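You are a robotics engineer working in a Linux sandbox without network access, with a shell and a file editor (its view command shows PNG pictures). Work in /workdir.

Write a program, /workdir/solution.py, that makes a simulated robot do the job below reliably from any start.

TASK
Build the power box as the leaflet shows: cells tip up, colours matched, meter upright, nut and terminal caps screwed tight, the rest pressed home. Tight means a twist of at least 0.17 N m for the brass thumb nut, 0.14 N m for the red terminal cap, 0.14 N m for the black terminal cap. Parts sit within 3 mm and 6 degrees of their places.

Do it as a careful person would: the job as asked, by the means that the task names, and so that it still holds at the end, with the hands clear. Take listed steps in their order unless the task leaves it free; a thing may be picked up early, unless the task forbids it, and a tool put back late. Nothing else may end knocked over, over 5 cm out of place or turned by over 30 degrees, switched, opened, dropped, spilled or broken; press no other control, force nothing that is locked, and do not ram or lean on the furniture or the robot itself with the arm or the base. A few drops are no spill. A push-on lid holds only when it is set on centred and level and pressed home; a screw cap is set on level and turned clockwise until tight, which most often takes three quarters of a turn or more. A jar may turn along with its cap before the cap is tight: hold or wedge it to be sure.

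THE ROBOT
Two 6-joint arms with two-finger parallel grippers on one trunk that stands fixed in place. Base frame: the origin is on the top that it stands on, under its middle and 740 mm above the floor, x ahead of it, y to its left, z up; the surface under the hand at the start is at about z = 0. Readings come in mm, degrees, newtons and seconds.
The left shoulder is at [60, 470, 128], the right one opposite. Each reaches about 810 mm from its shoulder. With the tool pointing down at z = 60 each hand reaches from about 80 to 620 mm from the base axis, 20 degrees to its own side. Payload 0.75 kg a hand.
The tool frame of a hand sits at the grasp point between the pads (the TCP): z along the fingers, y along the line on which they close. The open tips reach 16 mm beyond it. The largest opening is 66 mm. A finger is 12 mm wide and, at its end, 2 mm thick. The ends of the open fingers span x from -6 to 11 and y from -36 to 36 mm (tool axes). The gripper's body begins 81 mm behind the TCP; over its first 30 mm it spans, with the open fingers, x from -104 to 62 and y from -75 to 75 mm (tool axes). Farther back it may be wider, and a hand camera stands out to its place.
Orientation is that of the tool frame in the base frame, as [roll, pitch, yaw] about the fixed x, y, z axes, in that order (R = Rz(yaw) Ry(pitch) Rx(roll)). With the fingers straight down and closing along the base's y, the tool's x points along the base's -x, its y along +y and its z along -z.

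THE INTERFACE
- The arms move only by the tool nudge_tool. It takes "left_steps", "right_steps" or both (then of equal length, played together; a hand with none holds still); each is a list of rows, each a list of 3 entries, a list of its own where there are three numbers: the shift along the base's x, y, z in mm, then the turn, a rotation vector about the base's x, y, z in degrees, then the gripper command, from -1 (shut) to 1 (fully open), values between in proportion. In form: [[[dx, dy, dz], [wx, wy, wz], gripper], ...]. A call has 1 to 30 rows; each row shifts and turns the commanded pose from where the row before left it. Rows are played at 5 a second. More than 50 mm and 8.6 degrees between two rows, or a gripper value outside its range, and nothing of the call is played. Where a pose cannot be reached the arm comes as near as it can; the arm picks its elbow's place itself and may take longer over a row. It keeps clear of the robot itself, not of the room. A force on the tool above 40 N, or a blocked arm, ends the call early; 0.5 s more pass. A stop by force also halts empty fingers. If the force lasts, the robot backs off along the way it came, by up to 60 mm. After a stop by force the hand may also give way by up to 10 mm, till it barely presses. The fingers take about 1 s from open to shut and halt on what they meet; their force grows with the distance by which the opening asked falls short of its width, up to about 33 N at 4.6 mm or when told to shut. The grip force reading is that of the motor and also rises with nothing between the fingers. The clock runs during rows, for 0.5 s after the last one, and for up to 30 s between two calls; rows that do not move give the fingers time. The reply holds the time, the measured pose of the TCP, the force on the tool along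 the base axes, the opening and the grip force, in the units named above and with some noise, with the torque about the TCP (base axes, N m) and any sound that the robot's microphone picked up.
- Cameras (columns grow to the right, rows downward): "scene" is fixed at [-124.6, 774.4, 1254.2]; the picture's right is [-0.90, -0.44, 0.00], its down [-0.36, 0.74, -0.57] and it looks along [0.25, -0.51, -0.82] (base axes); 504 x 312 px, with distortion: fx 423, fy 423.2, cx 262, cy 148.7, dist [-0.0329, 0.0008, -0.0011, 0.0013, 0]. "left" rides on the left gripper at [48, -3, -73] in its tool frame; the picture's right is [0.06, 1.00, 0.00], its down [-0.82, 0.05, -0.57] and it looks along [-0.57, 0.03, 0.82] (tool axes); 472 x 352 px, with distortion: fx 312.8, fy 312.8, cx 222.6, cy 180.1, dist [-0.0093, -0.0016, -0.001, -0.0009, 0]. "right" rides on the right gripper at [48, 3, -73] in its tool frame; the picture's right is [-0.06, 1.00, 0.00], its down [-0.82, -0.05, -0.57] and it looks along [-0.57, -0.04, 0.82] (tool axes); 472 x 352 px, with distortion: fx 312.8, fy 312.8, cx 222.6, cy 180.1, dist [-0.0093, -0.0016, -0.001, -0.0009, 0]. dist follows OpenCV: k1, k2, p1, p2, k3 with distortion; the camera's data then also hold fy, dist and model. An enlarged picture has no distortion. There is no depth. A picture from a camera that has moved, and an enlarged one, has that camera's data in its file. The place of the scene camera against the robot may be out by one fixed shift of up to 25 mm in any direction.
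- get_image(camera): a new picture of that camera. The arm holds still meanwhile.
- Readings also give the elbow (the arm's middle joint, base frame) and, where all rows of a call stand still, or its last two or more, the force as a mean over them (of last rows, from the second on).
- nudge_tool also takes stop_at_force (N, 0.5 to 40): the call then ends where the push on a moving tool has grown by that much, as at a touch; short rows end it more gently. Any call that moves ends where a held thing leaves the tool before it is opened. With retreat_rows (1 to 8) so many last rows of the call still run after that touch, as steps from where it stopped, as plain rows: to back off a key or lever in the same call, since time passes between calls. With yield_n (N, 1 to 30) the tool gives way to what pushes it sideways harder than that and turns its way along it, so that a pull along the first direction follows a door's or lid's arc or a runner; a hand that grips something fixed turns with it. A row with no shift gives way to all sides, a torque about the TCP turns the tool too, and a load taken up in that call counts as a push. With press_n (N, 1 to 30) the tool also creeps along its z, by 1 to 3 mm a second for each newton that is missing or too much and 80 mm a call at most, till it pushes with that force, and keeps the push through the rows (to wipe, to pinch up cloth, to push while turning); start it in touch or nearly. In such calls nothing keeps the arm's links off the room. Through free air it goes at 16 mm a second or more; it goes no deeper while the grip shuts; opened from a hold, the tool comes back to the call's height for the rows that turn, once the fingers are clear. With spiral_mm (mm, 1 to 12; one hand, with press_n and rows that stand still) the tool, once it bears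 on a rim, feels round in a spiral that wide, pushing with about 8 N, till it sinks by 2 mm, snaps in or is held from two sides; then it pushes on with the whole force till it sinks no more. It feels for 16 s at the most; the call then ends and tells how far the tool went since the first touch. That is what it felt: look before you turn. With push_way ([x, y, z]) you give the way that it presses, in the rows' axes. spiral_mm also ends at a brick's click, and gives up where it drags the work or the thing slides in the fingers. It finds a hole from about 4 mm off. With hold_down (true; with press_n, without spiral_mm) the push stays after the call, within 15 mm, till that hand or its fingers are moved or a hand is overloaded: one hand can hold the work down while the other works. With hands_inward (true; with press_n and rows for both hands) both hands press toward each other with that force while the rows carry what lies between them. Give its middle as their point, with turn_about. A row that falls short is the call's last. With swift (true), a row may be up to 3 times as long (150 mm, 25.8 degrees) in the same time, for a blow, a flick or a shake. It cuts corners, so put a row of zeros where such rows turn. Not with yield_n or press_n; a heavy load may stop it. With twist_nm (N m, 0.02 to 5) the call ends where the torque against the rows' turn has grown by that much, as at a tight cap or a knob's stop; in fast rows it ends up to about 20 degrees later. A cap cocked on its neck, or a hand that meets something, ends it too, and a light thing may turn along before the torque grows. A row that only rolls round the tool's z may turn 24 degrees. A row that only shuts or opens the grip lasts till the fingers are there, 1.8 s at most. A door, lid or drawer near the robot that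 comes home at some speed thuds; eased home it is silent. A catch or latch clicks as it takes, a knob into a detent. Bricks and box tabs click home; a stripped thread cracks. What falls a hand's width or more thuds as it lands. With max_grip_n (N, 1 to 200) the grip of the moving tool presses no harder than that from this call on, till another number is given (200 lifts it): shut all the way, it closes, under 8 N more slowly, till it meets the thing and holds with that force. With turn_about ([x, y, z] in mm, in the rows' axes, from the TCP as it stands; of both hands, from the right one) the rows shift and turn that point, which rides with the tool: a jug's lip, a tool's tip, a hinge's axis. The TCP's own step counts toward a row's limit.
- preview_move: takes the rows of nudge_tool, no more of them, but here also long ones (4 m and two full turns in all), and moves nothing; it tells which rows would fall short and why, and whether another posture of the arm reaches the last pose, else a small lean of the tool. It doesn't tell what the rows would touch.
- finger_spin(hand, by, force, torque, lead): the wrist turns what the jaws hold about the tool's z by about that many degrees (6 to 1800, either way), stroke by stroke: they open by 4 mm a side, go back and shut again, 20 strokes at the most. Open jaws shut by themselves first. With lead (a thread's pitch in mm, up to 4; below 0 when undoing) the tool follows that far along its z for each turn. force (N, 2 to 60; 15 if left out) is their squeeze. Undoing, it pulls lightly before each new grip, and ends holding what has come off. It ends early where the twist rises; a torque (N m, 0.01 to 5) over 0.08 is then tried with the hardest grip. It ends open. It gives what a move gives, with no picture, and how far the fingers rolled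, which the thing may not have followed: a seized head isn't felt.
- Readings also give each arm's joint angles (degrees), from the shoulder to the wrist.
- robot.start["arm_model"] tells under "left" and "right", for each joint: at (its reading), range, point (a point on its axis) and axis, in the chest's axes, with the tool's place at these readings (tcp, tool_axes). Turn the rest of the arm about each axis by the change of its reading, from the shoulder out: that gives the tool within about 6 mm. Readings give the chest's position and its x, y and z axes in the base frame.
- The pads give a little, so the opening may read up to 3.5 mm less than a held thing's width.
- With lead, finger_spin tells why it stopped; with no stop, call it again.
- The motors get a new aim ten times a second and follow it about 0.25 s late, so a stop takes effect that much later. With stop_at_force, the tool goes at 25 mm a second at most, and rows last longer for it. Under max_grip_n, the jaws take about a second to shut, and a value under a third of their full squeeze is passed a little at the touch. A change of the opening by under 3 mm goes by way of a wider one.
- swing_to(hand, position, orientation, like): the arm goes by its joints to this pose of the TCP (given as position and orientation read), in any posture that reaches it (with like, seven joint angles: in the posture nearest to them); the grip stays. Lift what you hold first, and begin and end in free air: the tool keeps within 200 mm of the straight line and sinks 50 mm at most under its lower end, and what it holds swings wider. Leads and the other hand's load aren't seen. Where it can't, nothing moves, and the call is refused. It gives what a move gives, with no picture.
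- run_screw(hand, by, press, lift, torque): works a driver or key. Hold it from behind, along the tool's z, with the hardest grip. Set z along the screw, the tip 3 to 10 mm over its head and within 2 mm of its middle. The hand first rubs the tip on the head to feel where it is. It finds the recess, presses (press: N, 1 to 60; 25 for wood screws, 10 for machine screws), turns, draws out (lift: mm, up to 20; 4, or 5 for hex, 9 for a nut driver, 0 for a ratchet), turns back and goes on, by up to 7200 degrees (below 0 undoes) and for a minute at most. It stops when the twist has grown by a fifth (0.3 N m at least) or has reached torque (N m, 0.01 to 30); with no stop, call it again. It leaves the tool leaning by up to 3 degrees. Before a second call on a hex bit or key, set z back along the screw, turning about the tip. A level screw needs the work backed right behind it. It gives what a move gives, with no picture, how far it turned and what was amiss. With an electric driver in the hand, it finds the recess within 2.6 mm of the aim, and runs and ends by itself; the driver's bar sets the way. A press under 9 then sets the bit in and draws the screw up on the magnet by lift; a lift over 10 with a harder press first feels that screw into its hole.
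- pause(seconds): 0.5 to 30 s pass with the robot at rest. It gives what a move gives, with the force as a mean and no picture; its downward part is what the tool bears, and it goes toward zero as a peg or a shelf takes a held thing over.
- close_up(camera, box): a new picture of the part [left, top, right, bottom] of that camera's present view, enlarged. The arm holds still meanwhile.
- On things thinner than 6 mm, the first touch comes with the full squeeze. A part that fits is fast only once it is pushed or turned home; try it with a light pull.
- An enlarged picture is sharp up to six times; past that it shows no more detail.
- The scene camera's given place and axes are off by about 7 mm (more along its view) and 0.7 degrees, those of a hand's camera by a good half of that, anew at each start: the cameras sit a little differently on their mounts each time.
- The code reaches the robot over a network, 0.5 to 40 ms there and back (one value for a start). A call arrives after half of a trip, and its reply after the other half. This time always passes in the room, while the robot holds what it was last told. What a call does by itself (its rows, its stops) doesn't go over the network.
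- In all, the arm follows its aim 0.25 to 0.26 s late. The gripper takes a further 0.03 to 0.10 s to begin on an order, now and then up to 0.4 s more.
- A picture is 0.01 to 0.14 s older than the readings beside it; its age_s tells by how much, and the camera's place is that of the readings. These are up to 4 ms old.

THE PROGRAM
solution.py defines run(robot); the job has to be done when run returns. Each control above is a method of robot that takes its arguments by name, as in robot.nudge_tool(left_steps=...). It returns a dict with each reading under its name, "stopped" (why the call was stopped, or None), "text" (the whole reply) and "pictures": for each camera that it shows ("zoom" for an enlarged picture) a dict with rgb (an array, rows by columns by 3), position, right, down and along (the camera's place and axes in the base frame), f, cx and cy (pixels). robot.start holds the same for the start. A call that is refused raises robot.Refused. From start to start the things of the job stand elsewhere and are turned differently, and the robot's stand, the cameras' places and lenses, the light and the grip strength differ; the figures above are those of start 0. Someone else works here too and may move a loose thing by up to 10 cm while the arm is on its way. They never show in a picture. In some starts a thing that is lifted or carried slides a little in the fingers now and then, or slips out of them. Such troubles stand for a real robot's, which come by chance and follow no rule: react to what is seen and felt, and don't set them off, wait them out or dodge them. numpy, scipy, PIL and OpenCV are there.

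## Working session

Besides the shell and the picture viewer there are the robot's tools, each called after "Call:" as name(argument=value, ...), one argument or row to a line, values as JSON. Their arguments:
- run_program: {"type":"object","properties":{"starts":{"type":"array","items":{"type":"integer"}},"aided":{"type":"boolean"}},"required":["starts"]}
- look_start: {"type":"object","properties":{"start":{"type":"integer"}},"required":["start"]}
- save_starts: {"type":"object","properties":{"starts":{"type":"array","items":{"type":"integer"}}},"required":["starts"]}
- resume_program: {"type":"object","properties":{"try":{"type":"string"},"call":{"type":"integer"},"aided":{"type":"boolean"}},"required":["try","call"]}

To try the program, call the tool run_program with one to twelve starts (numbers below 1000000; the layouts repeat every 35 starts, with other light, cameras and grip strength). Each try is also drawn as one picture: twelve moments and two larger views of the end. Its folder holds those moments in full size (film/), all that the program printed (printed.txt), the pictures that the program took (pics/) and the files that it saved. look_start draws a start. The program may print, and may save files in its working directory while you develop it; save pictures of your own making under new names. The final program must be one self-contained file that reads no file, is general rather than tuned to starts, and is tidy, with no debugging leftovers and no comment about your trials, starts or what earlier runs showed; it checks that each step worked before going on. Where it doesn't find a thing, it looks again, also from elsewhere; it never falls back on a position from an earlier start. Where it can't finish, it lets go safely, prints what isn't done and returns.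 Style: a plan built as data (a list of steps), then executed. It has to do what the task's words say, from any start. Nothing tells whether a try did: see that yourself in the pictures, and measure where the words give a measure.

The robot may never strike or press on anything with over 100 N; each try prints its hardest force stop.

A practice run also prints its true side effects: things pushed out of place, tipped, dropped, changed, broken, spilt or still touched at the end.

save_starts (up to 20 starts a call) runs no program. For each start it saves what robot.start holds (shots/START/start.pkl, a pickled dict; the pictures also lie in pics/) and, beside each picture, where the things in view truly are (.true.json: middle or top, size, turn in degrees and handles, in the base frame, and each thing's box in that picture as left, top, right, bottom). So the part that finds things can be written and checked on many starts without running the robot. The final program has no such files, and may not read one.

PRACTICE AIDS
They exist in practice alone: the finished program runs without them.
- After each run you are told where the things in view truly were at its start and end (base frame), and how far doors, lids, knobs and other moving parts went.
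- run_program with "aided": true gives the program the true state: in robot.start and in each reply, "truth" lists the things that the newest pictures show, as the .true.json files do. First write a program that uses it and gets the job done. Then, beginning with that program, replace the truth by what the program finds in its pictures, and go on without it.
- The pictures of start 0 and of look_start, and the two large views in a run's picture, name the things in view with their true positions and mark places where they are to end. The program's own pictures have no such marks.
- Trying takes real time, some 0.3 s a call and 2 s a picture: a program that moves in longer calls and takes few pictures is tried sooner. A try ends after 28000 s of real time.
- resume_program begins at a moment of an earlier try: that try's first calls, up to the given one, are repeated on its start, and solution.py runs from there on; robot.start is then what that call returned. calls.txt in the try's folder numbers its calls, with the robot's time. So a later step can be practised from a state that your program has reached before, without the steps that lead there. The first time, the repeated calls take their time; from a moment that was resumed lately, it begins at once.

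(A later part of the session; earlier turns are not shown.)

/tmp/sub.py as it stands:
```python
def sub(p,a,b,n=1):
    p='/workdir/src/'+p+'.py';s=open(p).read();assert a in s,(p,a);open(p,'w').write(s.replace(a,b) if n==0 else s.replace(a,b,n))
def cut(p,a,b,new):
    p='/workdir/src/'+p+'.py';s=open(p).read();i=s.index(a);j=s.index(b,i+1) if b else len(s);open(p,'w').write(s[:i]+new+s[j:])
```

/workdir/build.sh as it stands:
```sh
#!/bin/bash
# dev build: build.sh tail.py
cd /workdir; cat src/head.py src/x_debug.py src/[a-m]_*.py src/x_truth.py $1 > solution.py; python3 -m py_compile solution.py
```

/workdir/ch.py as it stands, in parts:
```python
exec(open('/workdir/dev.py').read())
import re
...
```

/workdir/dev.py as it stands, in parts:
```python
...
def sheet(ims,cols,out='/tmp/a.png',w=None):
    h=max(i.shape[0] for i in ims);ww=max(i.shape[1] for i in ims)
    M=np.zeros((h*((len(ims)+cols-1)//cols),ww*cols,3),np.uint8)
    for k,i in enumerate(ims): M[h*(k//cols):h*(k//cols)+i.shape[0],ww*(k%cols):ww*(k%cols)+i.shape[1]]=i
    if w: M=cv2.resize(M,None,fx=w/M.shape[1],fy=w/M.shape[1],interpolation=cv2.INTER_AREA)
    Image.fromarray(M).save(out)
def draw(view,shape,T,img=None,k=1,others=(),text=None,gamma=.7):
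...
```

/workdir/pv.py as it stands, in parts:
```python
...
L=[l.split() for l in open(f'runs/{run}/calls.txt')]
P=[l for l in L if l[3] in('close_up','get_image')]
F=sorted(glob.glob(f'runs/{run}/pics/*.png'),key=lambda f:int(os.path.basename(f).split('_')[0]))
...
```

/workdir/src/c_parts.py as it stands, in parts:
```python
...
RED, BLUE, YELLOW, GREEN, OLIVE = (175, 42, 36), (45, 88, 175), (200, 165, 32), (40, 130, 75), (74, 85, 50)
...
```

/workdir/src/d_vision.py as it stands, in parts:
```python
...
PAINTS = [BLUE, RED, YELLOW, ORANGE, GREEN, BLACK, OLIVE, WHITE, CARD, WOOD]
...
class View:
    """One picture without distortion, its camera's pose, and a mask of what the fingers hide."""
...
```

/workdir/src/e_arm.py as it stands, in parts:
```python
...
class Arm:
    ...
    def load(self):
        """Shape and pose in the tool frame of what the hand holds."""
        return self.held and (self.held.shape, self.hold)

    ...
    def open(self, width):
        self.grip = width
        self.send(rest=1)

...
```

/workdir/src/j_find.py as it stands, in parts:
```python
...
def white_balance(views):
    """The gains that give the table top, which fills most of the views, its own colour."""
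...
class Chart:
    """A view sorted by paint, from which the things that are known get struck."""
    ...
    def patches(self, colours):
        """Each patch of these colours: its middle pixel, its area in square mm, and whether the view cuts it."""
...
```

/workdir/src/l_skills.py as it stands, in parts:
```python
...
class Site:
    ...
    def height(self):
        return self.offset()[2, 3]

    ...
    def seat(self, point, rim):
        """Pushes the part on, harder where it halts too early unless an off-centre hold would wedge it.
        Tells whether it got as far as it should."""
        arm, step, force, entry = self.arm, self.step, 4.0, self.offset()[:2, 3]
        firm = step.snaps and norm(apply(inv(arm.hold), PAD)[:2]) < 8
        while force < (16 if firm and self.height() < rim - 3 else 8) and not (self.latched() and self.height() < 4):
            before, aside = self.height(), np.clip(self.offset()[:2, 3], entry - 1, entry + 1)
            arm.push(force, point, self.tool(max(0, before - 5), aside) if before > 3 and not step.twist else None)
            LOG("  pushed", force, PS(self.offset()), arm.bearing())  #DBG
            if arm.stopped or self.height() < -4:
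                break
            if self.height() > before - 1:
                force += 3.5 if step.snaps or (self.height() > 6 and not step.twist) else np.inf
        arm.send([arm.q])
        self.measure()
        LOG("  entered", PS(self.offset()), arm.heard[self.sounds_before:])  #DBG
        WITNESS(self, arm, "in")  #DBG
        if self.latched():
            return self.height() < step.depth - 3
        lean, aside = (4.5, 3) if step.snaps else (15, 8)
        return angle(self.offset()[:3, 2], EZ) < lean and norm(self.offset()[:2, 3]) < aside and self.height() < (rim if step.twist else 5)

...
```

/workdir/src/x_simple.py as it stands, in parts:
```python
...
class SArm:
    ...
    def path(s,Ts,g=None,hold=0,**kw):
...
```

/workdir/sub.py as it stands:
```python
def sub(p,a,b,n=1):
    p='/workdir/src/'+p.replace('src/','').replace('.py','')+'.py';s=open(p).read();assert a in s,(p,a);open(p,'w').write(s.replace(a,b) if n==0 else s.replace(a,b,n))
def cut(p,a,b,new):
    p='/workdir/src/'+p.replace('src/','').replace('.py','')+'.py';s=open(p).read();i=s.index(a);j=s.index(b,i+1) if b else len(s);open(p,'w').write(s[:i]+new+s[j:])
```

```bash
cd /workdir && cat src/h_bench.py src/i_route.py src/c_jaws.py; sed -n 18,42p src/k_scout.py; cat dev.py | head -40
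```

```text
# ---------------------------------------------------------------- what stands on the table, and moving among it

ROBOT_BODY = np.concatenate([
    Shape(disc(0, 0, 104, 0, 30), disc(0, 0, 80, 30, 70), disc(-10, 0, 60, 70, 250), disc(-40, 0, 70, 250, 500)).cloud[::3],
    *[Shape(disc(x, y, 200, 0, 20), disc(x, y, 130, 20, 150)).cloud[::2] for x, y, _ in SHOULDER.values()]])


class Bench:
    def __init__(self, arms):
        self.arms, self.things = arms, []
        self.clutter, self.doubtful = np.zeros((0, 3)), np.zeros((0, 3))
        self.low, self.high = np.array([-120.0, -570.0]), np.array([700.0, 700.0])

    def named(self, name):
        return [thing for thing in self.things if thing.kind.name == name]

    def standing(self, *without):
        held = [arm.held for arm in self.arms if arm.held]
        return [thing for thing in self.things if thing not in without and thing not in held and thing.carrier not in held]

    def bodies(self, *without):
        return [(thing.shape, thing.T) for thing in self.standing(*without)]

    def cloud(self, *without):
        clouds = [apply(T, shape.cloud) for shape, T in self.bodies(*without)]
        return np.concatenate([ROBOT_BODY, self.clutter, *clouds]).astype(np.float32)

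    def clear_around(self, thing, margin):
        """Forgets the unknown clutter next to a part, which is most likely the part itself."""
        level = self.clutter * [1, 1, 0] + thing.middle * EZ
        self.clutter = self.clutter[thing.shape.distance(apply(inv(thing.T), level)) > margin]

    def elbow_room(self, thing):
        return norm(self.cloud(thing) - thing.middle - 15 * EZ).min()

    def floors(self, view, pixel):
        """The heights at which a part that shows at a pixel may rest, the likeliest first."""
        eye, ray, place = view.camera[:3, 3], view.rays([pixel]), view.on_level(pixel, 20)
        large = [(shape, T) for shape, T in self.bodies() if shape.radius > 45 and shape is not TRAY]
        top = eye[2] + render(large, eye, ray)[0][0] * ray[0, 2]
        for tray in self.named("tray"):
            edge, holder = TRAY.distance(apply(inv(tray.T), [[*place[:2], tray.T[2, 3] + z] for z in (2.5, 16)]))
            if edge < 0:
                return [5] if holder > 4 else [5, 20]
        return [0] if top < 0 else [0, 20, 35] if top < 40 else [0, top]

    def uneven(self, place):
        return any(shape.distance(apply(inv(T), [place]))[0] < 35 for shape, T in self.bodies() if shape in (TRAY, BASE))

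    def indoors(self, points):
        """How far points keep from the walls."""
        return np.minimum(points[..., :2] - self.low, self.high - points[..., :2]).min(-1)

    def room(self, cloud, tool, opening, load=None):
        """The least distance, up to 30 mm, between the gripper with its load (shape, hold) and the cloud."""
        lowest = lowest_point(tool, load)
        near = cloud[(cloud[:, 2] > lowest - 30) & (np.abs(cloud[:, 0] - tool[0, 3]) < 240)
                     & (np.abs(cloud[:, 1] - tool[1, 3]) < 240)]
        local = apply(inv(tool), near)
        room = gripper_distance(local, opening).min(initial=30.0)
        if load:
            local = apply(inv(load[1]), local)
            room = load[0].distance(local[norm(local - load[0].middle) < load[0].radius + 30]).min(initial=room)
        return room

    def arm_room(self, cloud, arm, q):
        elbow, wrist, _ = links(arm.hand, q)
        tool, high = arm.tool_at(q), cloud[cloud[:, 2] > wrist[2] - 75]
        along = np.clip((high - wrist) @ unit(elbow - wrist), 0, FOREARM)
        forearm = norm(high - wrist - np.outer(along, unit(elbow - wrist))).min(initial=99.0) - 45
        walls, floor = self.indoors(apply(tool, BODY_CORNERS)).min(), lowest_point(tool, arm.load) + 5
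        return min(self.room(cloud, tool, max(arm.opening, arm.grip), arm.load), forearm, walls, floor, trunk_room(tool))

    def travel(self, arm, goal, rest=0, first=()):
        """Takes the arm to a joint position, over whatever stands in the way."""
        for other in self.arms:
            if other is not arm and not other.parked and goal is not arm.home:
                self.travel(other, other.home)
        if not arm.held and arm.grip < arm.opening - 5 and lowest_point(arm.tool) < 150:
            arm.open(arm.grip)
        cloud, start = self.cloud(), first[-1] if len(first) else arm.q
        ends = [(arm.tool_at(q), self.arm_room(cloud, arm, q)) for q in (arm.q, goal)]
        choices = []
        for swerve, level in itertools.product((0, 20, 40), (0, 70, 100, 130, 160, 190, 230, 290)):
            up, down = [start, *raised(arm, start, level)], [goal, *raised(arm, goal, level)]
            detour = [(up[-1] + down[-1]) / 2 + np.eye(6)[0] * swerve * arm.side] if swerve else []
            stations = [*first, *up[1:], *detour, *down[::-1]]
            aims = np.vstack([arm.q, arm.timetable(stations), goal])
            slack = np.inf
            for q in np.vstack([(aims[:-2] + aims[1:-1] + aims[2:]) / 3, (aims[:-2] + aims[1:-1]) / 2]):
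                tool = arm.tool_at(q)
                need = min(18, *(room - 4 + 0.3 * norm(tool[:2, 3] - T[:2, 3]) for T, room in ends))
                slack = min(slack, self.arm_room(cloud, arm, q) - need)
                if slack < -14:
                    break
            choices.append((slack - swerve / 10, stations))
            if slack >= 0:
                break
        slack, stations = max(choices, key=lambda choice: choice[0])
        LOG("  travel", arm.hand, goal, "level", level, swerve, "slack", slack)  #DBG
        if slack < -14:
            raise Failed(f"no free way for the {arm.hand} arm")
        arm.parked = False
        arm.follow(stations, 0.6 if arm.held else 1.0, rest)
        arm.parked = goal is arm.home

    def hover(self, arm, tool, least):
        """The nearest pose, at least so far from a tool pose, that is well clear of everything:
        over it with a load, and else behind it."""
        cloud, way = self.cloud(), EZ if arm.held else -tool[:3, 2]
        poses = [shift(*(way * distance)) @ tool for distance in np.arange(least, least + 130, 10)]
        poses = poses[:1] + [T for T in poses[1:] if arm.leeway(arm.joints_for(T)) > -4]
        return max(poses, key=lambda T: min(self.room(cloud, T, max(arm.opening * bool(arm.held), arm.grip), arm.load), 10))


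def lowest_point(tool, load=None):
    points = [TIP_CORNERS, BODY_CORNERS] + ([apply(load[1], load[0].corners)] if load else [])
    return (np.concatenate(points) @ tool[2, :3]).min() + tool[2, 3]


def raised(arm, q, level):
    """Joint positions that lift the tool from q till its lowest point is at a level, leaning it if need be."""
    tool, stations = arm.tool_at(q), []
    height = level - lowest_point(tool, arm.load)
    outward = arm.outward(tool[:3, 3])
    leans = np.array([about(rot(outward * lean), tool[:3, 3]) @ tool for lean in sorted(range(-30, 60, 3), key=abs)])
    for up in np.linspace(0, height, int(height / 45) + 2)[1:] if height > 3 else ():
        options = arm.joints_for(shift(z=up) @ leans)
        stations += list(options[(arm.leeway(options) > -4) & (np.abs(options - q).max(1) < 90)][:1])
    return stations


# ---------------------------------------------------------------- choosing hands, grasps and places to change grip

Leg = namedtuple("Leg", "cost arm pick width target release last", defaults=[None] * 6)

LEG_COST = 25.0


class Stop:
    """A pose of a part, with the cost of each grasp of it for each arm. Care tells how much accuracy counts there."""

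    def __init__(self, bench, thing, T, care, opening, toll=0.0):
        self.bench, self.thing, self.T, self.opening = bench, thing, T, opening
        self.grasps, self.checked = thing.kind.grasps, set()
        up = self.grasps.poses[..., :3, :].swapaxes(-1, -2) @ T[2, :3]
        height = up[..., 3] + T[2, 3] - min(apply(T, thing.shape.corners)[:, 2].min(), 0)
        tips, body = (height + (up[..., :3] @ corners.T).min(-1) for corners in (TIP_CORNERS, BODY_CORNERS))
        tips -= np.abs(up[..., 1]) * (self.grasps.widths[:, None] + opening) / 2
        some = (np.abs(up[..., 1]) < 0.55) & (up[..., 2] < -0.42) & (tips > 0.3) & (body > 8)
        tools = T @ self.grasps.poses[some]
        lean, slant = (np.degrees(np.arccos(np.clip(-tools[:, 2, :3] @ way, -1, 1))) for way in (EZ, SIGHT))
        walls = bench.indoors(tools[:, None, :3, 3] + BODY_CORNERS @ tools[:, :3, :3].swapaxes(1, 2)).min(1)
        trunk = trunk_room(tools)
        toll = (toll + care * (lean ** 2 / 300 + np.maximum(slant - 50, 0) ** 2 / 150) + 30 * tools[:, 2, 1] ** 2
                + np.maximum(25 - trunk, 0) ** 2 / 15 + care * (thing.shape is CELL) * np.maximum(24 - slant, 0) / 4)
        self.costs = np.full((2, *some.shape), np.inf, np.float32)
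        for costs, arm in zip(self.costs, bench.arms):
            q = arm.joints_for(tools)
            left = np.minimum(arm.leeway(q), arm.leeway(arm.joints_for(shift(z=45) @ tools)) + 2)
            stretch = 1 / np.sin(np.radians(np.clip(q[:, 2] - ELBOW_BEND, 1, 90))) - 1
            cost = (toll + 7 * care * stretch + np.maximum(10 - left, 0) ** 2 / 25 + np.maximum(35 - q[:, 4], 0) / 5
                    + np.abs(q[:, 5]) / 60)
            costs[some] = np.where((left > 0) & (walls > 10) & (trunk > -4), cost, np.inf)
        self.best = self.costs.min(-1)

    def check(self, family, cloud):
        """Adds the cost of tight room to a family of grasps; tells whether that was still to do."""
        if family in self.checked:
            return False
        self.checked.add(family)
        opening = min(self.grasps.widths[family] + self.opening, WIDEST)
        for spin in np.flatnonzero(np.isfinite(self.costs[:, family]).any(0)):
            room = self.bench.room(cloud, self.T @ self.grasps.poses[family, spin], opening)
            self.costs[:, family, spin] += 30 / (1 + room) if room > 0 else 30 - 25 * room if room > -3 else np.inf
        self.best[:, family] = self.costs[:, family].min(-1)
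        return True

    def grasp(self, hand, family):
        return self.grasps.poses[family, self.costs[hand, family].argmin()]


def free_places(bench, thing):
    """Some well spread places on the table with room around them."""
    grid = np.stack(np.meshgrid(np.arange(100, 480, 15.0), np.arange(-400, 401, 15.0)), -1).reshape(-1, 2)
    room = cKDTree(np.vstack([bench.cloud(thing), bench.doubtful])[:, :2]).query(grid)[0] - norm(thing.shape.high[:2])
    wishes = [thing.middle[:2], (190, 0), *[(x, y * side) for side in (1, -1)
                                            for x, y in ((150, 90), (300, 130), (170, 220), (360, 330))]]
    best = {np.argmax(np.minimum(room, 65) - norm(grid - wish) / 4 - 1000 * (room < 15)) for wish in wishes}
    return [(grid[i], room[i]) for i in best if room[i] >= 15]


def places_aside(bench, thing, crowded):
    """A few poses to which a thing could be moved to make room around a crowded one, the best first."""
    block = Shape(box(0, 0, *2 * thing.shape.high[:2], 0, thing.shape.high[2]))

    def room(T, points):
        return block.distance(apply(inv(T), points * [1, 1, 0] + thing.middle * EZ))

    others = np.vstack([bench.cloud(thing), bench.doubtful[room(thing.T, bench.doubtful) > 35]])
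    others, freed = others[room(thing.T, others) < 240], apply(crowded.T, crowded.shape.cloud)
    choices = []
    for way, turn in itertools.product(square(0, 8, 18).reshape(-1, 2), (0, -15, 15)):
        T = shift(*way) @ about(rz(turn), thing.middle) @ thing.T
        T[2, 3] -= apply(T, thing.shape.corners)[:, 2].min()
        free, gained = min(room(T, others).min(), 25), min(room(T, freed).min(), 70)
        if free > 8 and gained > room(thing.T, freed).min() + 12:
            choices.append((gained + free - norm(way) / 10 - abs(turn) / 10, T))
    return [T for _, T in sorted(choices, key=lambda choice: -choice[0])[:40:5]]


def next_leg(bench, thing, goal, shunned=(), without=()):
    """The first carry of the cheapest way to a goal pose. Shunned are the arms and tool poses of picks that failed."""
    kind, cloud = thing.kind, bench.cloud(thing, *without)

    def search(stops, most):
        stops = [start, end, *stops]
        while True:
            table = np.array([stop.best for stop in stops]).reshape(len(stops), -1)
            carry = LEG_COST + np.tile(kind.grasps.costs, 2) + np.repeat([3.0 * arm.parked for arm in bench.arms],
                                                                        len(kind.grasps.costs))
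            cost, routes = np.where(np.arange(len(stops)) == 0, 0.0, np.inf), [[] for _ in stops]
            for _ in range(most):
                lifted = cost[:, None] + table
                laid = lifted.min(0) + carry + table
                sources, ways = lifted.argmin(0), laid.argmin(1)
                routes = [routes[sources[way]] + [(sources[way], way, to)] if laid[to, way] < cost[to] else routes[to]
                          for to, way in enumerate(ways)]
                cost = np.minimum(cost, laid.min(1))
            route = [(stops[a], *divmod(way, len(kind.grasps.costs)), stops[b]) for a, way, b in routes[1]]
            if not any([stop.check(family, cloud) for a, _, family, b in route for stop in (a, b)]):
                return cost[1], route

    start, end = Stop(bench, thing, thing.T, 1, 10), Stop(bench, thing, goal, 3, 3)
    for arm, tool in shunned:
        alike = np.einsum("...ij,ij", (thing.T @ kind.grasps.poses)[..., :3, :3], tool[:3, :3]) > 2.8
        start.costs[bench.arms.index(arm)] += 12 * alike
        start.best = start.costs.min(-1)
    cost, route = search([], 1)
    if cost > 2 * LEG_COST + 25:
        stops = []
        for (place, room), R in itertools.product(free_places(bench, thing), kind.stands):
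            toll = 60 / room + kind.shaky(R) * (20 if kind.round else 70)
            for yaw in range(0, kind.period if R is UPRIGHT else 360, 30):
                stops.append(Stop(bench, thing, kind.resting(rz(yaw) @ R, *place), 1, 12, toll))
        cost, route = search(stops, 4)
    LOG("route", kind.name, "%.0f" % cost, [(HANDS[h], PS(a.T @ a.grasp(h, f)), PS(b.T @ b.grasp(h, f))) for a, h, f, b in route])  #DBG
    DBG["route"] = cost, route  #DBG
    if not route:
        return Leg(np.inf)
    _, hand, family, target = route[0]
    return Leg(cost, bench.arms[hand], start.grasp(hand, family), kind.grasps.widths[family], target.T,
               target.grasp(hand, family), target is end)


# ---------------------------------------------------------------- the gripper, in its tool frame

WIDEST, TIP = 66.0, 16.0
PAD = np.array([2.5, 0, 11])    # where the fingers press
SIGHT = unit(PAD - [48, 0, -73])  # the way from the camera to there


class Jaws:
    """The two fingers at some opening, as their own camera sees them."""

    middle, radius = np.zeros(3), 50.0

    def __init__(self, opening):
        pad = opening / 2 - 0.1
        self.front, self.back, self.outer = np.array([[8.5, pad, TIP], [-1.5, pad, TIP], [8.5, pad + 1.6, TIP]])
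        self.outer_way, self.back_way = np.array([0.189, 0.472, -1]), np.array([-0.363, 0.101, -1])

    def rims(self):
        """Points on the fingers' outline, its direction there and the step of tone across it."""
        points, ways = [], []
        for a, b, count in ((self.outer + 30 * self.outer_way, self.outer, 30), (self.outer, self.front, 2),
                            (self.front, self.back, 14), (self.back, self.back + 45 * self.back_way, 30)):
            line, way = np.linspace(a, b, count + 2)[1:-1], np.tile(unit(b - a), (count, 1))
            points += [line, line * [1, -1, 1]]
            ways += [way, way * [-1, 1, -1]]
        points = np.concatenate(points)
        return points, np.concatenate(ways), np.tile([1.0, 0.2, 0.3], (len(points), 1))

    def hulls(self):
        """The corners of each finger."""
        corners = np.array([(x, y, TIP - depth) for depth in (0, 62)
                            for x, y in itertools.product(*zip((self.outer + depth * self.outer_way)[:2],
                                                               (self.back + depth * self.back_way)[:2]))])
        return corners, corners * [1, -1, 1]


def gripper_distance(points, opening):
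    """Roughly how far points of the tool frame are from the gripper; below 0 inside."""
    def most(*values):
        return functools.reduce(np.maximum, values)

    x, y, back = points[..., 0], np.abs(points[..., 1]), TIP - points[..., 2]
    out = y - opening / 2
    finger = most(-back, back - 90, x - 9 - 0.19 * back, np.minimum(-6 - x, -2 - 0.37 * back - x) * 0.95,
                  np.abs(x) - 25, -out, (out - 2.2 - 0.48 * back) * 0.9, out - 29)
    rail = most(84 - back, back - 130, np.abs(x) - 22, y - 78)
    bracket = most(95 - back, back - 165, -106 - x, x, y - 30)
    camera = most(86 - back, back - 125, -x, x - 64, y - 25)
    wrist = most(97 - back, back - 255, np.abs(x) - 42, y - 48)
    return -most(-finger, -rail, -bracket, -camera, -wrist)


BODY_CORNERS = np.array([(x, y * side, z) for side in (-1, 1) for x, y, z in (
    (-106, 30, -79), (-106, 30, -149), (64, 25, -70), (64, 25, -109), (22, 78, -68), (-22, 78, -68),
    (42, 48, -239), (-42, 48, -239))], float)
TIP_CORNERS = np.array([(-2.5, 0, TIP), (8.5, 0, TIP)])



    @staticmethod
    def list_outlooks(arm):
        """Joint positions to look from, the camera's place at each, and which cells of the table it sees well."""
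        points = itertools.product((120, 240, 360, 480), arm.side * np.arange(0, 661, 110), [0])
        q, cameras = map(np.concatenate, zip(*(arm.gazes(np.array(p), (400, 480), (-15, 5, 20)) for p in points)))
        lens, sees = copy.copy(arm.lens), []
        lens.hidden = grown(lens.hidden, 22)
        for lens.camera in cameras:
            rays = TABLE - lens.camera[:3, 3]
            sees.append(lens.shows(lens.project(TABLE), 25) & (unit(rays)[:, 2] < -0.74) & (TABLE[:, 1] * arm.side > -200))
        return q, cameras[:, :3, 3], np.array(sees)

    def tour(self, cells, stations):
        """Takes the cameras around till the cells have been in view, keeping off the stations that were used before.
        Yields a picture from each place."""
        wanted, least = cells.astype(float), 0.015 * cells.sum()
        while True:
            choices = []
            for arm in (arm for arm in self.arms if not arm.held):
                q, eyes, sees = self.outlooks[arm]
                gain = sees @ wanted * np.all([norm(eyes - eye) > 50 for eye in stations], 0)
                worth = gain / (300 + 250 * arm.parked + np.abs(q - arm.q).max(1))
                choices.append((worth.max(), gain[worth.argmax()], arm, worth.argmax()))
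            _, gain, arm, best = max(choices, key=lambda choice: choice[0])
import pickle,time,json,glob,os,sys
from PIL import Image
from plot import panel,grid
for f in ['head','x_debug']+sorted(os.path.basename(p)[:-3] for p in glob.glob('/workdir/src/[a-m]_*.py')):
    exec(compile(open(os.environ.get('SRC','/workdir/src')+f'/{f}.py').read(),f'src/{f}.py','exec'))
DBG['quiet']=True
def load_views(run,tags=None):
    out=[];f=open(f'/workdir/runs/{run}/views.pkl','rb');n=-1
    while True:
        try: d=pickle.load(f)
        except EOFError: return out
        n+=1
        if tags and not (d['tag'] in tags if not callable(tags) else tags(d,n)): continue
        d['rgb']=cv2.imdecode(d['png'],1);v=View(d);v.number=n
        for k in('q','opening','hand','errors','given','call','tag'): setattr(v,k,d[k])
        v.bias=d.get('bias',np.eye(4));v.reading=d.get('reading',d['q'])
        v.arm=arm_of(v);v.arm.adopt(v);out.append(v)
def arm_of(v):
    a=Arm.__new__(Arm);a.hand=v.hand;a.errors=v.errors.copy();a.given_mount=v.given;a.bias=v.bias;a.q=v.q;a.opening=v.opening;a.side=1 if v.hand=='left' else -1;a.held=a.hold=None;a.grip=66;return a
def truth(n):
    seen={}
    for c in ['scene','left','right']:
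        for t in json.load(open(f'/workdir/shots/{n if os.path.exists(f"/workdir/shots/{n}") else n%35}/pics/000_{c}.true.json'))['things']: seen[(t['name'],tuple(t['centre']))]=t
    return list(seen.values())
def sheet(ims,cols,out='/tmp/a.png',w=None):
    h=max(i.shape[0] for i in ims);ww=max(i.shape[1] for i in ims)
    M=np.zeros((h*((len(ims)+cols-1)//cols),ww*cols,3),np.uint8)
    for k,i in enumerate(ims): M[h*(k//cols):h*(k//cols)+i.shape[0],ww*(k%cols):ww*(k%cols)+i.shape[1]]=i
    if w: M=cv2.resize(M,None,fx=w/M.shape[1],fy=w/M.shape[1],interpolation=cv2.INTER_AREA)
    Image.fromarray(M).save(out)
def draw(view,shape,T,img=None,k=1,others=(),text=None,gamma=.7):
    if img is None: img=cv2.resize((255*(view.rgb/255.)**gamma).astype(np.uint8),None,fx=k,fy=k)
    if text: cv2.putText(img,text,(3,14),0,.5,(255,255,0),1,cv2.LINE_AA)
    if shape is None: return img
    o=outline_of(view,shape,T,others,pitch=5)
    if len(o.points)==0: return img
    for p,s in zip((o.pixels(T)[0]+.5)*k-.5,o.signed):
        cv2.circle(img,(int(p[0]*16),int(p[1]*16)),10,(0,255,255) if s else (255,0,255),-1,cv2.LINE_AA,4)
    return img
S11=[0,1,2,3,4,7,10,14,20,27,29,30]
```

```bash
cd /workdir && cat src/d_vision.py; cat fake.py | head -30
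```

```text
# ---------------------------------------------------------------- pictures and model fitting

PIXEL_ORIGIN = 0.5
TONE_AXES = np.array([[1 / 3, 1 / 3, 1 / 3], [1.0, -1.0, 0.0], [0.45, 0.45, -0.9]], np.float32)
PAINTS = [BLUE, RED, YELLOW, ORANGE, GREEN, BLACK, OLIVE, WHITE, CARD, WOOD]
UNSEEN = len(PAINTS)


def tone(rgb):
    """Log brightness and two colour differences, the latter nearly free of shadows."""
    return np.log(np.asarray(rgb, np.float32) + 12) @ TONE_AXES.T


def paint(rgb):
    """Sorts white balanced colours by paint, as places in PAINTS."""
    light, red, warm = np.moveaxis(tone(rgb), -1, 0)
    rules = [warm < -0.1, (red > 0.36) & (warm < 1.08 * red), (warm > 0.6) & (warm > 2.3 * red) & (red > 0), red > 0.4,
             (red < -0.13) & (warm > 0.5 * red + 0.08), (light < 3.65) | (light + 2 * warm < 4.6) & (warm < 0.3),
             (warm - 4 * red > 0.2) & (red < 0.03) & (warm > 0.18), warm < 0.17, (red < 0.125) | (warm < 0.26), light > 0]
    return np.select(rules, range(len(PAINTS)), UNSEEN).astype(np.uint8)


class View:
    """One picture without distortion, its camera's pose, and a mask of what the fingers hide."""

    def __init__(self, picture, camera=None):
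        self.rgb, self.f = np.ascontiguousarray(picture["rgb"]), picture["f"]
        self.centre = np.array([picture["cx"], picture["cy"]]) - PIXEL_ORIGIN
        self.size = np.array(self.rgb.shape[1::-1])
        u, _, v = np.linalg.svd(np.column_stack([picture[k] for k in ("right", "down", "along")]))
        self.read = pose(u @ v, picture["position"])
        self.camera = self.read if camera is None else camera
        self.hidden = np.zeros(self.rgb.shape[:2], np.uint8)
        self.smooth = cv2.GaussianBlur(self.rgb.astype(np.float32), (0, 0), 0.8)
        self.tones = {}

    def tone(self, blur):
        if blur not in self.tones:
            self.tones[blur] = tone(cv2.GaussianBlur(self.rgb.astype(np.float32), (0, 0), blur))
        return self.tones[blur]

    def placed(self, camera, masked=True):
        """The same picture with its camera's pose given in another frame."""
        other = copy.copy(self)
        other.camera, other.hidden = camera, self.hidden * masked
        return other

    def project(self, points):
        local = apply(inv(self.camera), points)
        return local[..., :2] / np.maximum(local[..., 2:], 1.0) * self.f + self.centre

    def rays(self, pixels):
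        flat = (np.asarray(pixels, float) - self.centre) / self.f
        return np.concatenate([flat, np.ones_like(flat[..., :1])], -1) @ self.camera[:3, :3].T

    def on_level(self, pixels, z):
        """Where the pixels' rays meet the level plane at height z."""
        rays, eye = self.rays(pixels), self.camera[:3, 3]
        return eye + rays * ((z - eye[2]) / np.minimum(rays[..., 2:], -1e-3))

    def shows(self, pixels, border=3):
        u, v = np.clip(np.round(pixels), 0, self.size - 1).astype(int).T
        return np.all((pixels > border) & (pixels < self.size - 1 - border), axis=-1) & (self.hidden[v, u] == 0)

    def scale(self, point):
        """Pixels for each mm at a point."""
        return self.f / max(apply(inv(self.camera), point)[2], 20.0)


def square(centre, half, stride=1.0):
    steps = np.arange(-half, half + 1) * stride
    return np.dstack(np.meshgrid(steps, steps)) + centre


def sample(image, pixels):
    return cv2.remap(image, pixels.astype(np.float32), None, cv2.INTER_LINEAR, borderMode=cv2.BORDER_REPLICATE)


def render(bodies, eye, rays):
    """Depth, shaded colour and body number along each ray; bodies are (shape, pose) pairs."""
    depth, colour, owner = np.full(len(rays), np.inf), np.full((len(rays), 3), np.nan), np.full(len(rays), -1)
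    ways = unit(rays)
    for number, (shape, T) in enumerate(bodies):
        middle = apply(T, shape.middle) - eye
        some = np.flatnonzero(middle @ middle - (ways @ middle) ** 2 < shape.radius ** 2)
        if len(some):
            t, prism, flat = shape.cast(apply(inv(T), eye), rays[some] @ T[:3, :3])
            first = t < depth[some]
            light = np.where(flat[first], 0.65 + 0.35 * abs(T[2, 2]), 0.9 - 0.25 * abs(T[2, 2]))
            some = some[first]
            depth[some], colour[some], owner[some] = t[first], shape.colours[prism[first]] * light[:, None], number
    return depth, colour, owner


def outline_of(view, shape, T, others=(), ground=WOOD, pitch=7.0):
    """The edges of a body that the view should show, about pitch pixels apart."""
    if shape is Jaws:
        return Outline(view, *Jaws(view.opening).rims(), T)
    eye, bodies = view.camera[:3, 3], [(shape, T), *others]
    spacing = 1.5 ** round(math.log(max(pitch / view.scale(apply(T, shape.middle)), 0.7), 1.5))
    outside, points, ways = shape.edges(apply(inv(T), eye), spacing)
    rays = apply(T, outside) - eye
    across = np.cross(unit(rays), ways @ T[:3, :3].T)
    keep = view.shows(view.project(rays + eye)) & (norm(across) > 0.2)
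    keep[keep] = (1 - render(bodies, eye, rays[keep])[0]) * norm(rays[keep]) < 0.3
    points, ways, rays, across = points[keep], ways[keep], rays[keep], unit(across[keep])
    far = norm(rays)
    aside = across * np.maximum(0.1, 0.6 * far / view.f)[:, None]
    depth, colour, _ = render(bodies, eye, np.concatenate([rays - aside, rays + aside]))
    if ground is not None:
        colour[np.isinf(depth)] = ground
    step = np.diff(tone(colour).reshape(2, len(rays), 3), axis=0)[0]
    solid = (depth.reshape(2, len(rays)) - 1) * far < 1 + 6 * norm(aside)
    keep = solid.any(0) & ~((norm(step) < 0.05) & solid.all(0))
    return Outline(view, points[keep], ways[keep], step[keep], T)


class Outline:
    """Edge points of one body in one view, with the change of tone that is expected across each."""

    def __init__(self, view, points, ways, step, T):
        keep = view.shows(view.project(apply(T, points)))
        self.view, self.points, self.ways, step = view, points[keep], ways[keep], step[keep]
        self.signed, coloured = norm(step) > 0.2, norm(step[:, 1:]) > 0.35
        self.stress = np.where(coloured[:, None], [0.5, 1, 1], 1).astype(np.float32)[:, None]
        self.step = np.where(self.signed[:, None], unit(step * self.stress[:, 0]), 0.0).astype(np.float32)
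        self.weight = np.where(self.signed, np.where(coloured, 1.5, 1.0), np.where(np.isnan(step[:, 0]), 1.0, 0.3))

    def pixels(self, T):
        """Pixel and unit normal of each point."""
        at = self.view.project(apply(T, self.points))
        along = unit(self.view.project(apply(T, self.points + 0.1 * self.ways)) - at)
        return at, np.column_stack([-along[:, 1], along[:, 0]])

    def strength(self, slope, blur):
        """How well slopes of tone (points by places by 3) look like these edges, as a step of tone."""
        slope = slope * self.stress
        size = norm(slope) + 1e-6
        along = np.maximum(np.sum(slope * self.step[:, None], -1), 0)
        return np.where(self.signed[:, None], along * np.minimum(1.5 * along / size, 1), size) * 2.5 * math.hypot(blur, 1.2)

    def seek(self, T, reach):
        """Up to three edges near each point: their offsets along its normal and their worth from 0 to 1."""
        at, normal = self.pixels(T)
        offsets = np.arange(-reach - 2, reach + 3.0)
        grid = at[:, None] + normal[:, None] * offsets[:, None]
        side = normal[:, None, ::-1] * [1.6, -1.6]
        smooth = self.view.smooth
        rgb = (sample(smooth, grid) + sample(smooth, grid + side) + sample(smooth, grid - side)) / 3
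        level = cv2.blur(rgb, (9, 1), borderType=cv2.BORDER_REPLICATE) + 12
        change = (rgb[:, 2:] - rgb[:, :-2]) / 2
        strength = self.strength(change / level[:, 1:-1] @ TONE_AXES.T, 0.8)
        steep = norm(change @ TONE_AXES.T)
        left, mid, right = steep[:, :-2], steep[:, 1:-1], steep[:, 2:]
        worth = np.where((mid >= left) & (mid > right), strength[:, 1:-1] ** 2, 0)
        worth = worth / (worth + 0.22 ** 2)
        place = offsets[2:-2] + 0.5 * (right - left) / np.maximum(2 * mid - left - right, 1e-6)
        best = np.argsort(-worth, axis=1)[:, :3]
        return at, normal, np.take_along_axis(place, best, 1), np.take_along_axis(worth, best, 1)

    def slide(self, T, reach):
        """The shift in the picture, up to reach pixels, under which the edges fit best, and how well."""
        at, normal = self.pixels(T)
        stride = max(1.5, reach / 14)
        blur = 1.2 if stride < 2.5 else 2.5
        steps = np.arange(-reach, reach + 0.1, stride)
        shifts = np.stack(np.meshgrid(steps, steps), -1).reshape(-1, 2)
        grid, image = at[:, None] + shifts, self.view.tone(blur)
        slope = (sample(image, grid + normal[:, None]) - sample(image, grid - normal[:, None])) / 2
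        worth = self.strength(slope, blur) ** 2
        score = self.weight @ (worth / (worth + 0.4 ** 2)) / self.weight.sum()
        best = np.argmax(score * (1 - 0.1 * (norm(shifts) / reach) ** 2))
        return shifts[best], score[best]


Fit = namedtuple("Fit", "T score count information")


def spread(shifts, turns, axes=np.eye(3)):
    """Information on a pose whose shifts and turns along the given axes are known that well."""
    frame = np.kron(np.eye(2), axes[:3, :3])
    return frame @ np.diag(np.concatenate([np.ones(3) * shifts, np.ones(3) * turns]) ** -2.0) @ frame.T


def moved(T, pivot, change):
    """The pose after a shift and a turn (six numbers) about a point of its body."""
    return shift(*change[:3]) @ about(rot(change[3:]), apply(T, pivot)) @ T


def change_between(A, B, pivot):
    return np.concatenate([apply(B, pivot) - apply(A, pivot), gap(A, B)[1]])


def edge_slopes(view, points, normals, pivot):
    """Pixels that each edge point moves along its normal for each mm and degree that its body moves."""
    R = view.camera[:3, :3]
    local = (points - view.camera[:3, 3]) @ R
    depth = local[:, 2:]
    push = np.column_stack([normals, -np.sum(normals * local[:, :2], 1) / depth[:, 0]]) * (view.f / depth) @ R.T
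    return np.column_stack([push, np.radians(np.cross(points - pivot, push))])


def fit(views, shape, guess, prior, others=(), reaches=(10, 5, 3), ground=WOOD, start=None, pitch=7.0):
    """The pose near a guess at which the shape's edges lie on edges of the pictures."""
    T, score, count, seen = (guess if start is None else start), 0.0, 0, np.zeros((6, 6))
    for reach in reaches:
        outlines = [o for o in (outline_of(v, shape, T, others, ground, pitch) for v in views) if len(o.points) > 5]
        if not outlines:
            return Fit(T, 0.0, 0, np.zeros((6, 6)))
        sought = [o.seek(T, reach) for o in outlines]
        weights = np.concatenate([o.weight for o in outlines])
        worth = np.concatenate([s[3] for s in sought])
        count = len(weights)
        for width in np.maximum(reach * np.array([0.6, 0.45, 0.3, 0.2]), 0.8):
            misses = np.concatenate([place - np.sum((o.view.project(apply(T, o.points)) - at) * normal, 1)[:, None]
                                     for o, (at, normal, place, _) in zip(outlines, sought)])
            J = np.concatenate([edge_slopes(o.view, apply(T, o.points), s[1], apply(T, shape.middle))
                                for o, s in zip(outlines, sought)])
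            share = worth * np.exp(-0.5 * np.minimum((misses / width) ** 2, 60))
            share *= (weights / (share.sum(1) + 0.25))[:, None] / (width ** 2 * max(1.0, count / 150))
            seen = J.T @ (J * share.sum(1)[:, None])
            pull = J.T @ np.sum(share * misses, 1) + prior @ change_between(T, guess, shape.middle)
            T = moved(T, shape.middle, np.linalg.solve(seen + prior, pull))
        score = weights @ np.max(worth * np.exp(-0.5 * np.minimum((misses / 1.3) ** 2, 60)), 1) / weights.sum()
    return Fit(T, score, count, seen)


def slid(view, shape, T, reach, others=(), ground=WOOD):
    """The pose moved across the view, by up to reach mm, to where its edges fit best, and how well."""
    middle = apply(T, shape.middle)
    scale = view.scale(middle)
    outline = outline_of(view, shape, T, others, ground, max(8.0, shape.radius * scale / 10))
    if len(outline.points) < 8:
        return T, 0.0
    pixels, score = outline.slide(T, max(3.0, reach * scale))
    return shift(*(view.camera[:3, :2] @ pixels / scale)) @ T, score


def grain(view, blur):
    """The direction of the edge at each pixel, as a doubled angle. It depends little on the light."""
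    du, dv = (cv2.Sobel(view.tone(1.2), -1, *order) for order in ((1, 0), (0, 1)))
    field = np.dstack([np.sum(du * du - dv * dv, -1), 2 * np.sum(du * dv, -1)])
    return cv2.GaussianBlur(field * ((view.hidden == 0) / (np.sum(du * du + dv * dv, -1) + 0.03))[..., None], (0, 0), blur)


class Portrait:
    """What a picture shows of a body, pinned to its surface, so that the body can be followed into later pictures."""

    def __init__(self, view, shape, T, others):
        middle, eye = apply(T, shape.middle), view.camera[:3, 3]
        pixels = square(view.project(middle), 45, shape.radius * view.scale(middle) / 42)
        rays = view.rays(pixels)
        depth, _, owner = render([(shape, T), *others], eye, rays.reshape(-1, 3))
        away, nearest = ndimage.distance_transform_edt(owner.reshape(rays.shape[:2]) != 0, return_indices=True)
        depth = depth.reshape(away.shape)[tuple(nearest)]
        keep = (away < 1.5) & np.isfinite(depth) & view.shows(pixels.reshape(-1, 2)).reshape(away.shape)
        self.view, self.pixels, self.scale = view, pixels[keep], view.scale(middle)
        self.points = apply(inv(T), eye + rays[keep] * depth[keep, None])

    def likeness(self, view, guess, others, blur, every):
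        """A function that tells for an array of poses how well, from -1 to 1, the view shows the body there."""
        eye, placed = view.camera[:3, 3], apply(guess, self.points)
        some = np.flatnonzero(view.shows(view.project(placed)) & (render(others, eye, placed - eye)[0] > 0.99))[::every]
        if len(some) < 20:
            return lambda poses: np.zeros(len(poses))
        points, then = self.points[some], sample(grain(self.view, blur * self.scale), self.pixels[None, some]).ravel()
        field = grain(view, blur * view.scale(apply(guess, points.mean(0))))

        def score(poses):
            now = sample(field, view.project(points @ poses[:, :3, :3].swapaxes(1, 2) + poses[:, None, :3, 3]))
            return unit(now.reshape(len(poses), -1)) @ unit(then)
        return score


def climb(score, start, steps):
    """Goes uphill from a start by ever smaller steps along the axes and between them; gives the top and its height."""
    ways = np.array([way for way in itertools.product((0, 1, -1), repeat=len(start)) if np.abs(way).sum() < 3]) * steps
    size = 1.0
    while size > 0.1:
        heights = score(start + ways * size)
        start, size = start + ways[heights.argmax()] * size, size if heights.argmax() else size / 2
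    return start, heights.max()


def trace(portraits, view, guess, grip, others):
    """The pose to which a body has slid or swivelled about the y axis of a grip, and its likeness there."""
    def poses(changes):
        T = np.tile(np.eye(4), (len(changes), 1, 1))
        T[:, :3, :3], T[:, :3, 3] = Rotation.from_rotvec(changes[:, 3:], degrees=True).as_matrix(), changes[:, :3]
        return grip @ T @ inv(grip) @ guess

    def judge(blur, every):
        scores = [portrait.likeness(view, guess, others, blur, every) for portrait in portraits]

        def merit(changes):
            sizes = (changes / usual) ** 2
            return (np.mean([score(poses(changes)) for score in scores], 0)
                    - 0.025 * np.log1p(sizes).sum(1) - 0.002 * sizes[:, 1::2].sum(1))
        return merit

    usual, coarse, fine = np.array([2, 1, 1, 1.5, 4, 3]), judge(0.5, 3), judge(0.25, 2)
    grid = np.array(list(itertools.product(range(-9, 10), [0], (-4, 0, 4), [0], range(-40, 41, 4), [0])), float)
    change, likeness = max((climb(fine, start, usual / 3) for start in (np.zeros(6), grid[coarse(grid).argmax()])),
                           key=lambda top: top[1])
    return poses(change[None])[0], likeness


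# kinematic stand-in for the robot: checks that a program runs and that its rows are legal
import pickle,numpy as np,sys
class Fake:
    class Refused(Exception): pass
    def __init__(s,G,n=1):
        import json
        s.G=G;s.start=pickle.load(open(f'/workdir/shots/{n}/start.pkl','rb'));s.start['truth']=json.load(open(f'/workdir/shots/{n}/pics/000_scene.true.json'))['things']
        s.r=dict(s.start);s.T={h:G['pose'](G['Rotation'].from_euler('xyz',s.r[h+'_orientation'],degrees=True).as_matrix(),s.r[h+'_position']) for h in G['HANDS']}
        s.M={h:G['inv'](s.T[h])@G['View'](s.start['pictures'][h]).read for h in s.T}
    def nudge_tool(s,**kw):
        G=s.G;s.r=dict(s.r)
        for h in s.T:
            for d,w,g in kw.get(h+'_steps',[]):
                assert G['norm'](d)<=50 and G['norm'](w)<=8.6
                s.T[h]=G['pose'](G['rot'](w)@s.T[h][:3,:3],s.T[h][:3,3]+d);s.r['t']+=.2;s.r[h+'_opening']=33*(g+1)
            s.r[h+'_position']=list(s.T[h][:3,3]);s.r[h+'_orientation']=list(G['Rotation'].from_matrix(s.T[h][:3,:3]).as_euler('xyz',degrees=True))
            s.r[h+'_joint angles']=list(np.insert(G['ik'](h,s.T[h])*G['SENSE'][h],2,0))
        s.r['t']+=.5;s.r['text']='';s.r['stopped']=None;return s.r
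    def close_up(s,camera,box):
        C=s.T[camera]@s.M[camera];p=dict(s.start['pictures'][camera]);p.update(right=C[:3,0],down=C[:3,1],along=C[:3,2],position=C[:3,3])
        return dict(pictures=dict(zoom=p))
if __name__=='__main__':
    import os;G={};exec(open('solution.py').read(),G);d='/tmp/fake/start'+sys.argv[1];os.makedirs(d,exist_ok=True);os.chdir(d);os.system(f'rm -f {d}/*')
    G['run'](Fake(G,int(sys.argv[1])))
```

```bash
cd /workdir && cat > fin.py <<'EOF'
exec(open('/workdir/dev.py').read())
class Dummy: gains=np.ones(3)
def final_views(run,calls):
    run=run.replace('_','_start')
    L=[l.split() for l in open(f'/workdir/runs/{run}/calls.txt')]
    P=[int(l[0]) for l in L if l[3] in('close_up','get_image')]
    F=sorted(glob.glob(f'/workdir/runs/{run}/pics/*.png'),key=lambda f:int(os.path.basename(f).split('_')[0]));F=F[len(F)-len(P):]
    out=[]
    for c,f in zip(P,F):
        if c in calls:
            d=json.load(open(f[:-3]+'json'));d['rgb']=cv2.imread(f)[...,::-1];v=View(d);v.number=c;v.arm=Dummy();out.append(v)
    return out
def paints_img(ch): return np.array(PAINTS+[(255,0,255)],np.uint8)[ch.paints]
EOF
cat > /tmp/t.py <<'EOF'
exec(open('/workdir/fin.py').read())
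V=final_views('038_245',range(739,860));f0=min(v.f for v in V);V=[v for v in V if v.f<f0+5][:8]
g=white_balance(V);ims=[]
for v in V:
    v.arm.gains=g;ch=Chart(v);ims+=[draw(v,None,None,text=str(v.number),gamma=1),paints_img(ch)]
    print(v.number,[(p.area.round(),p.cut) for p in ch.patches((OLIVE,)) if p.area>300])
sheet(ims,4,w=1600)
EOF
./py /tmp/t.py
```

```text
739 [(np.float64(402.0), np.False_), (np.float64(890.0), np.False_), (np.float64(539.0), np.False_)]
749 []
752 [(np.float64(1795.0), np.False_), (np.float64(471.0), np.False_), (np.float64(431.0), np.False_)]
761 [(np.float64(372.0), np.False_), (np.float64(1850.0), np.False_), (np.float64(514.0), np.False_)]
772 [(np.float64(724.0), np.False_)]
777 [(np.float64(398.0), np.False_), (np.float64(1859.0), np.False_)]
785 [(np.float64(926.0), np.False_)]
789 [(np.float64(367.0), np.False_), (np.float64(1982.0), np.False_), (np.float64(574.0), np.True_)]
```

View /tmp/a.png

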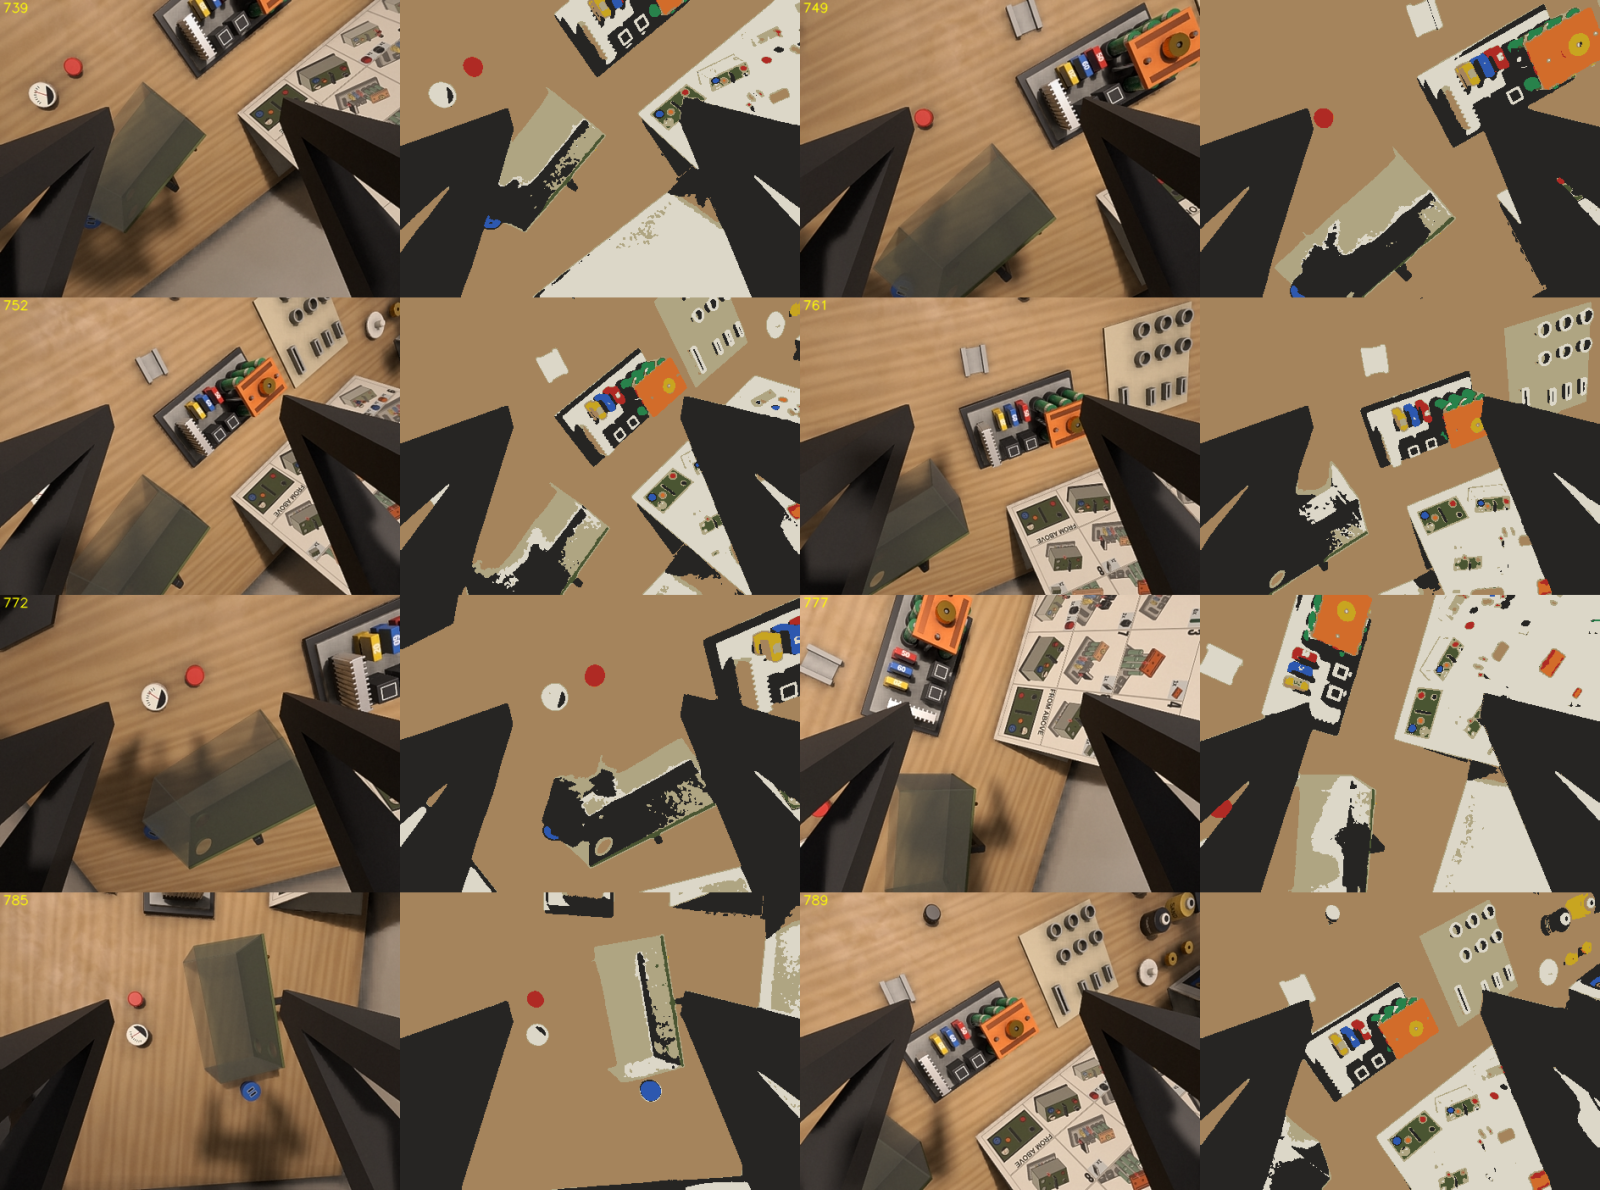

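```bash
cd /workdir && cat > /tmp/e.py <<'EOF'
exec(open('/workdir/sub.py').read())
sub('l_skills','self.height() < (rim if step.twist else 5)','self.height() < (rim - 1.5 if step.twist else 5)')
EOF
./py /tmp/e.py; echo 'def run(robot): dev_run(robot)' > /tmp/tail.py; ./build.sh /tmp/tail.py
```

```text
(no output)
```

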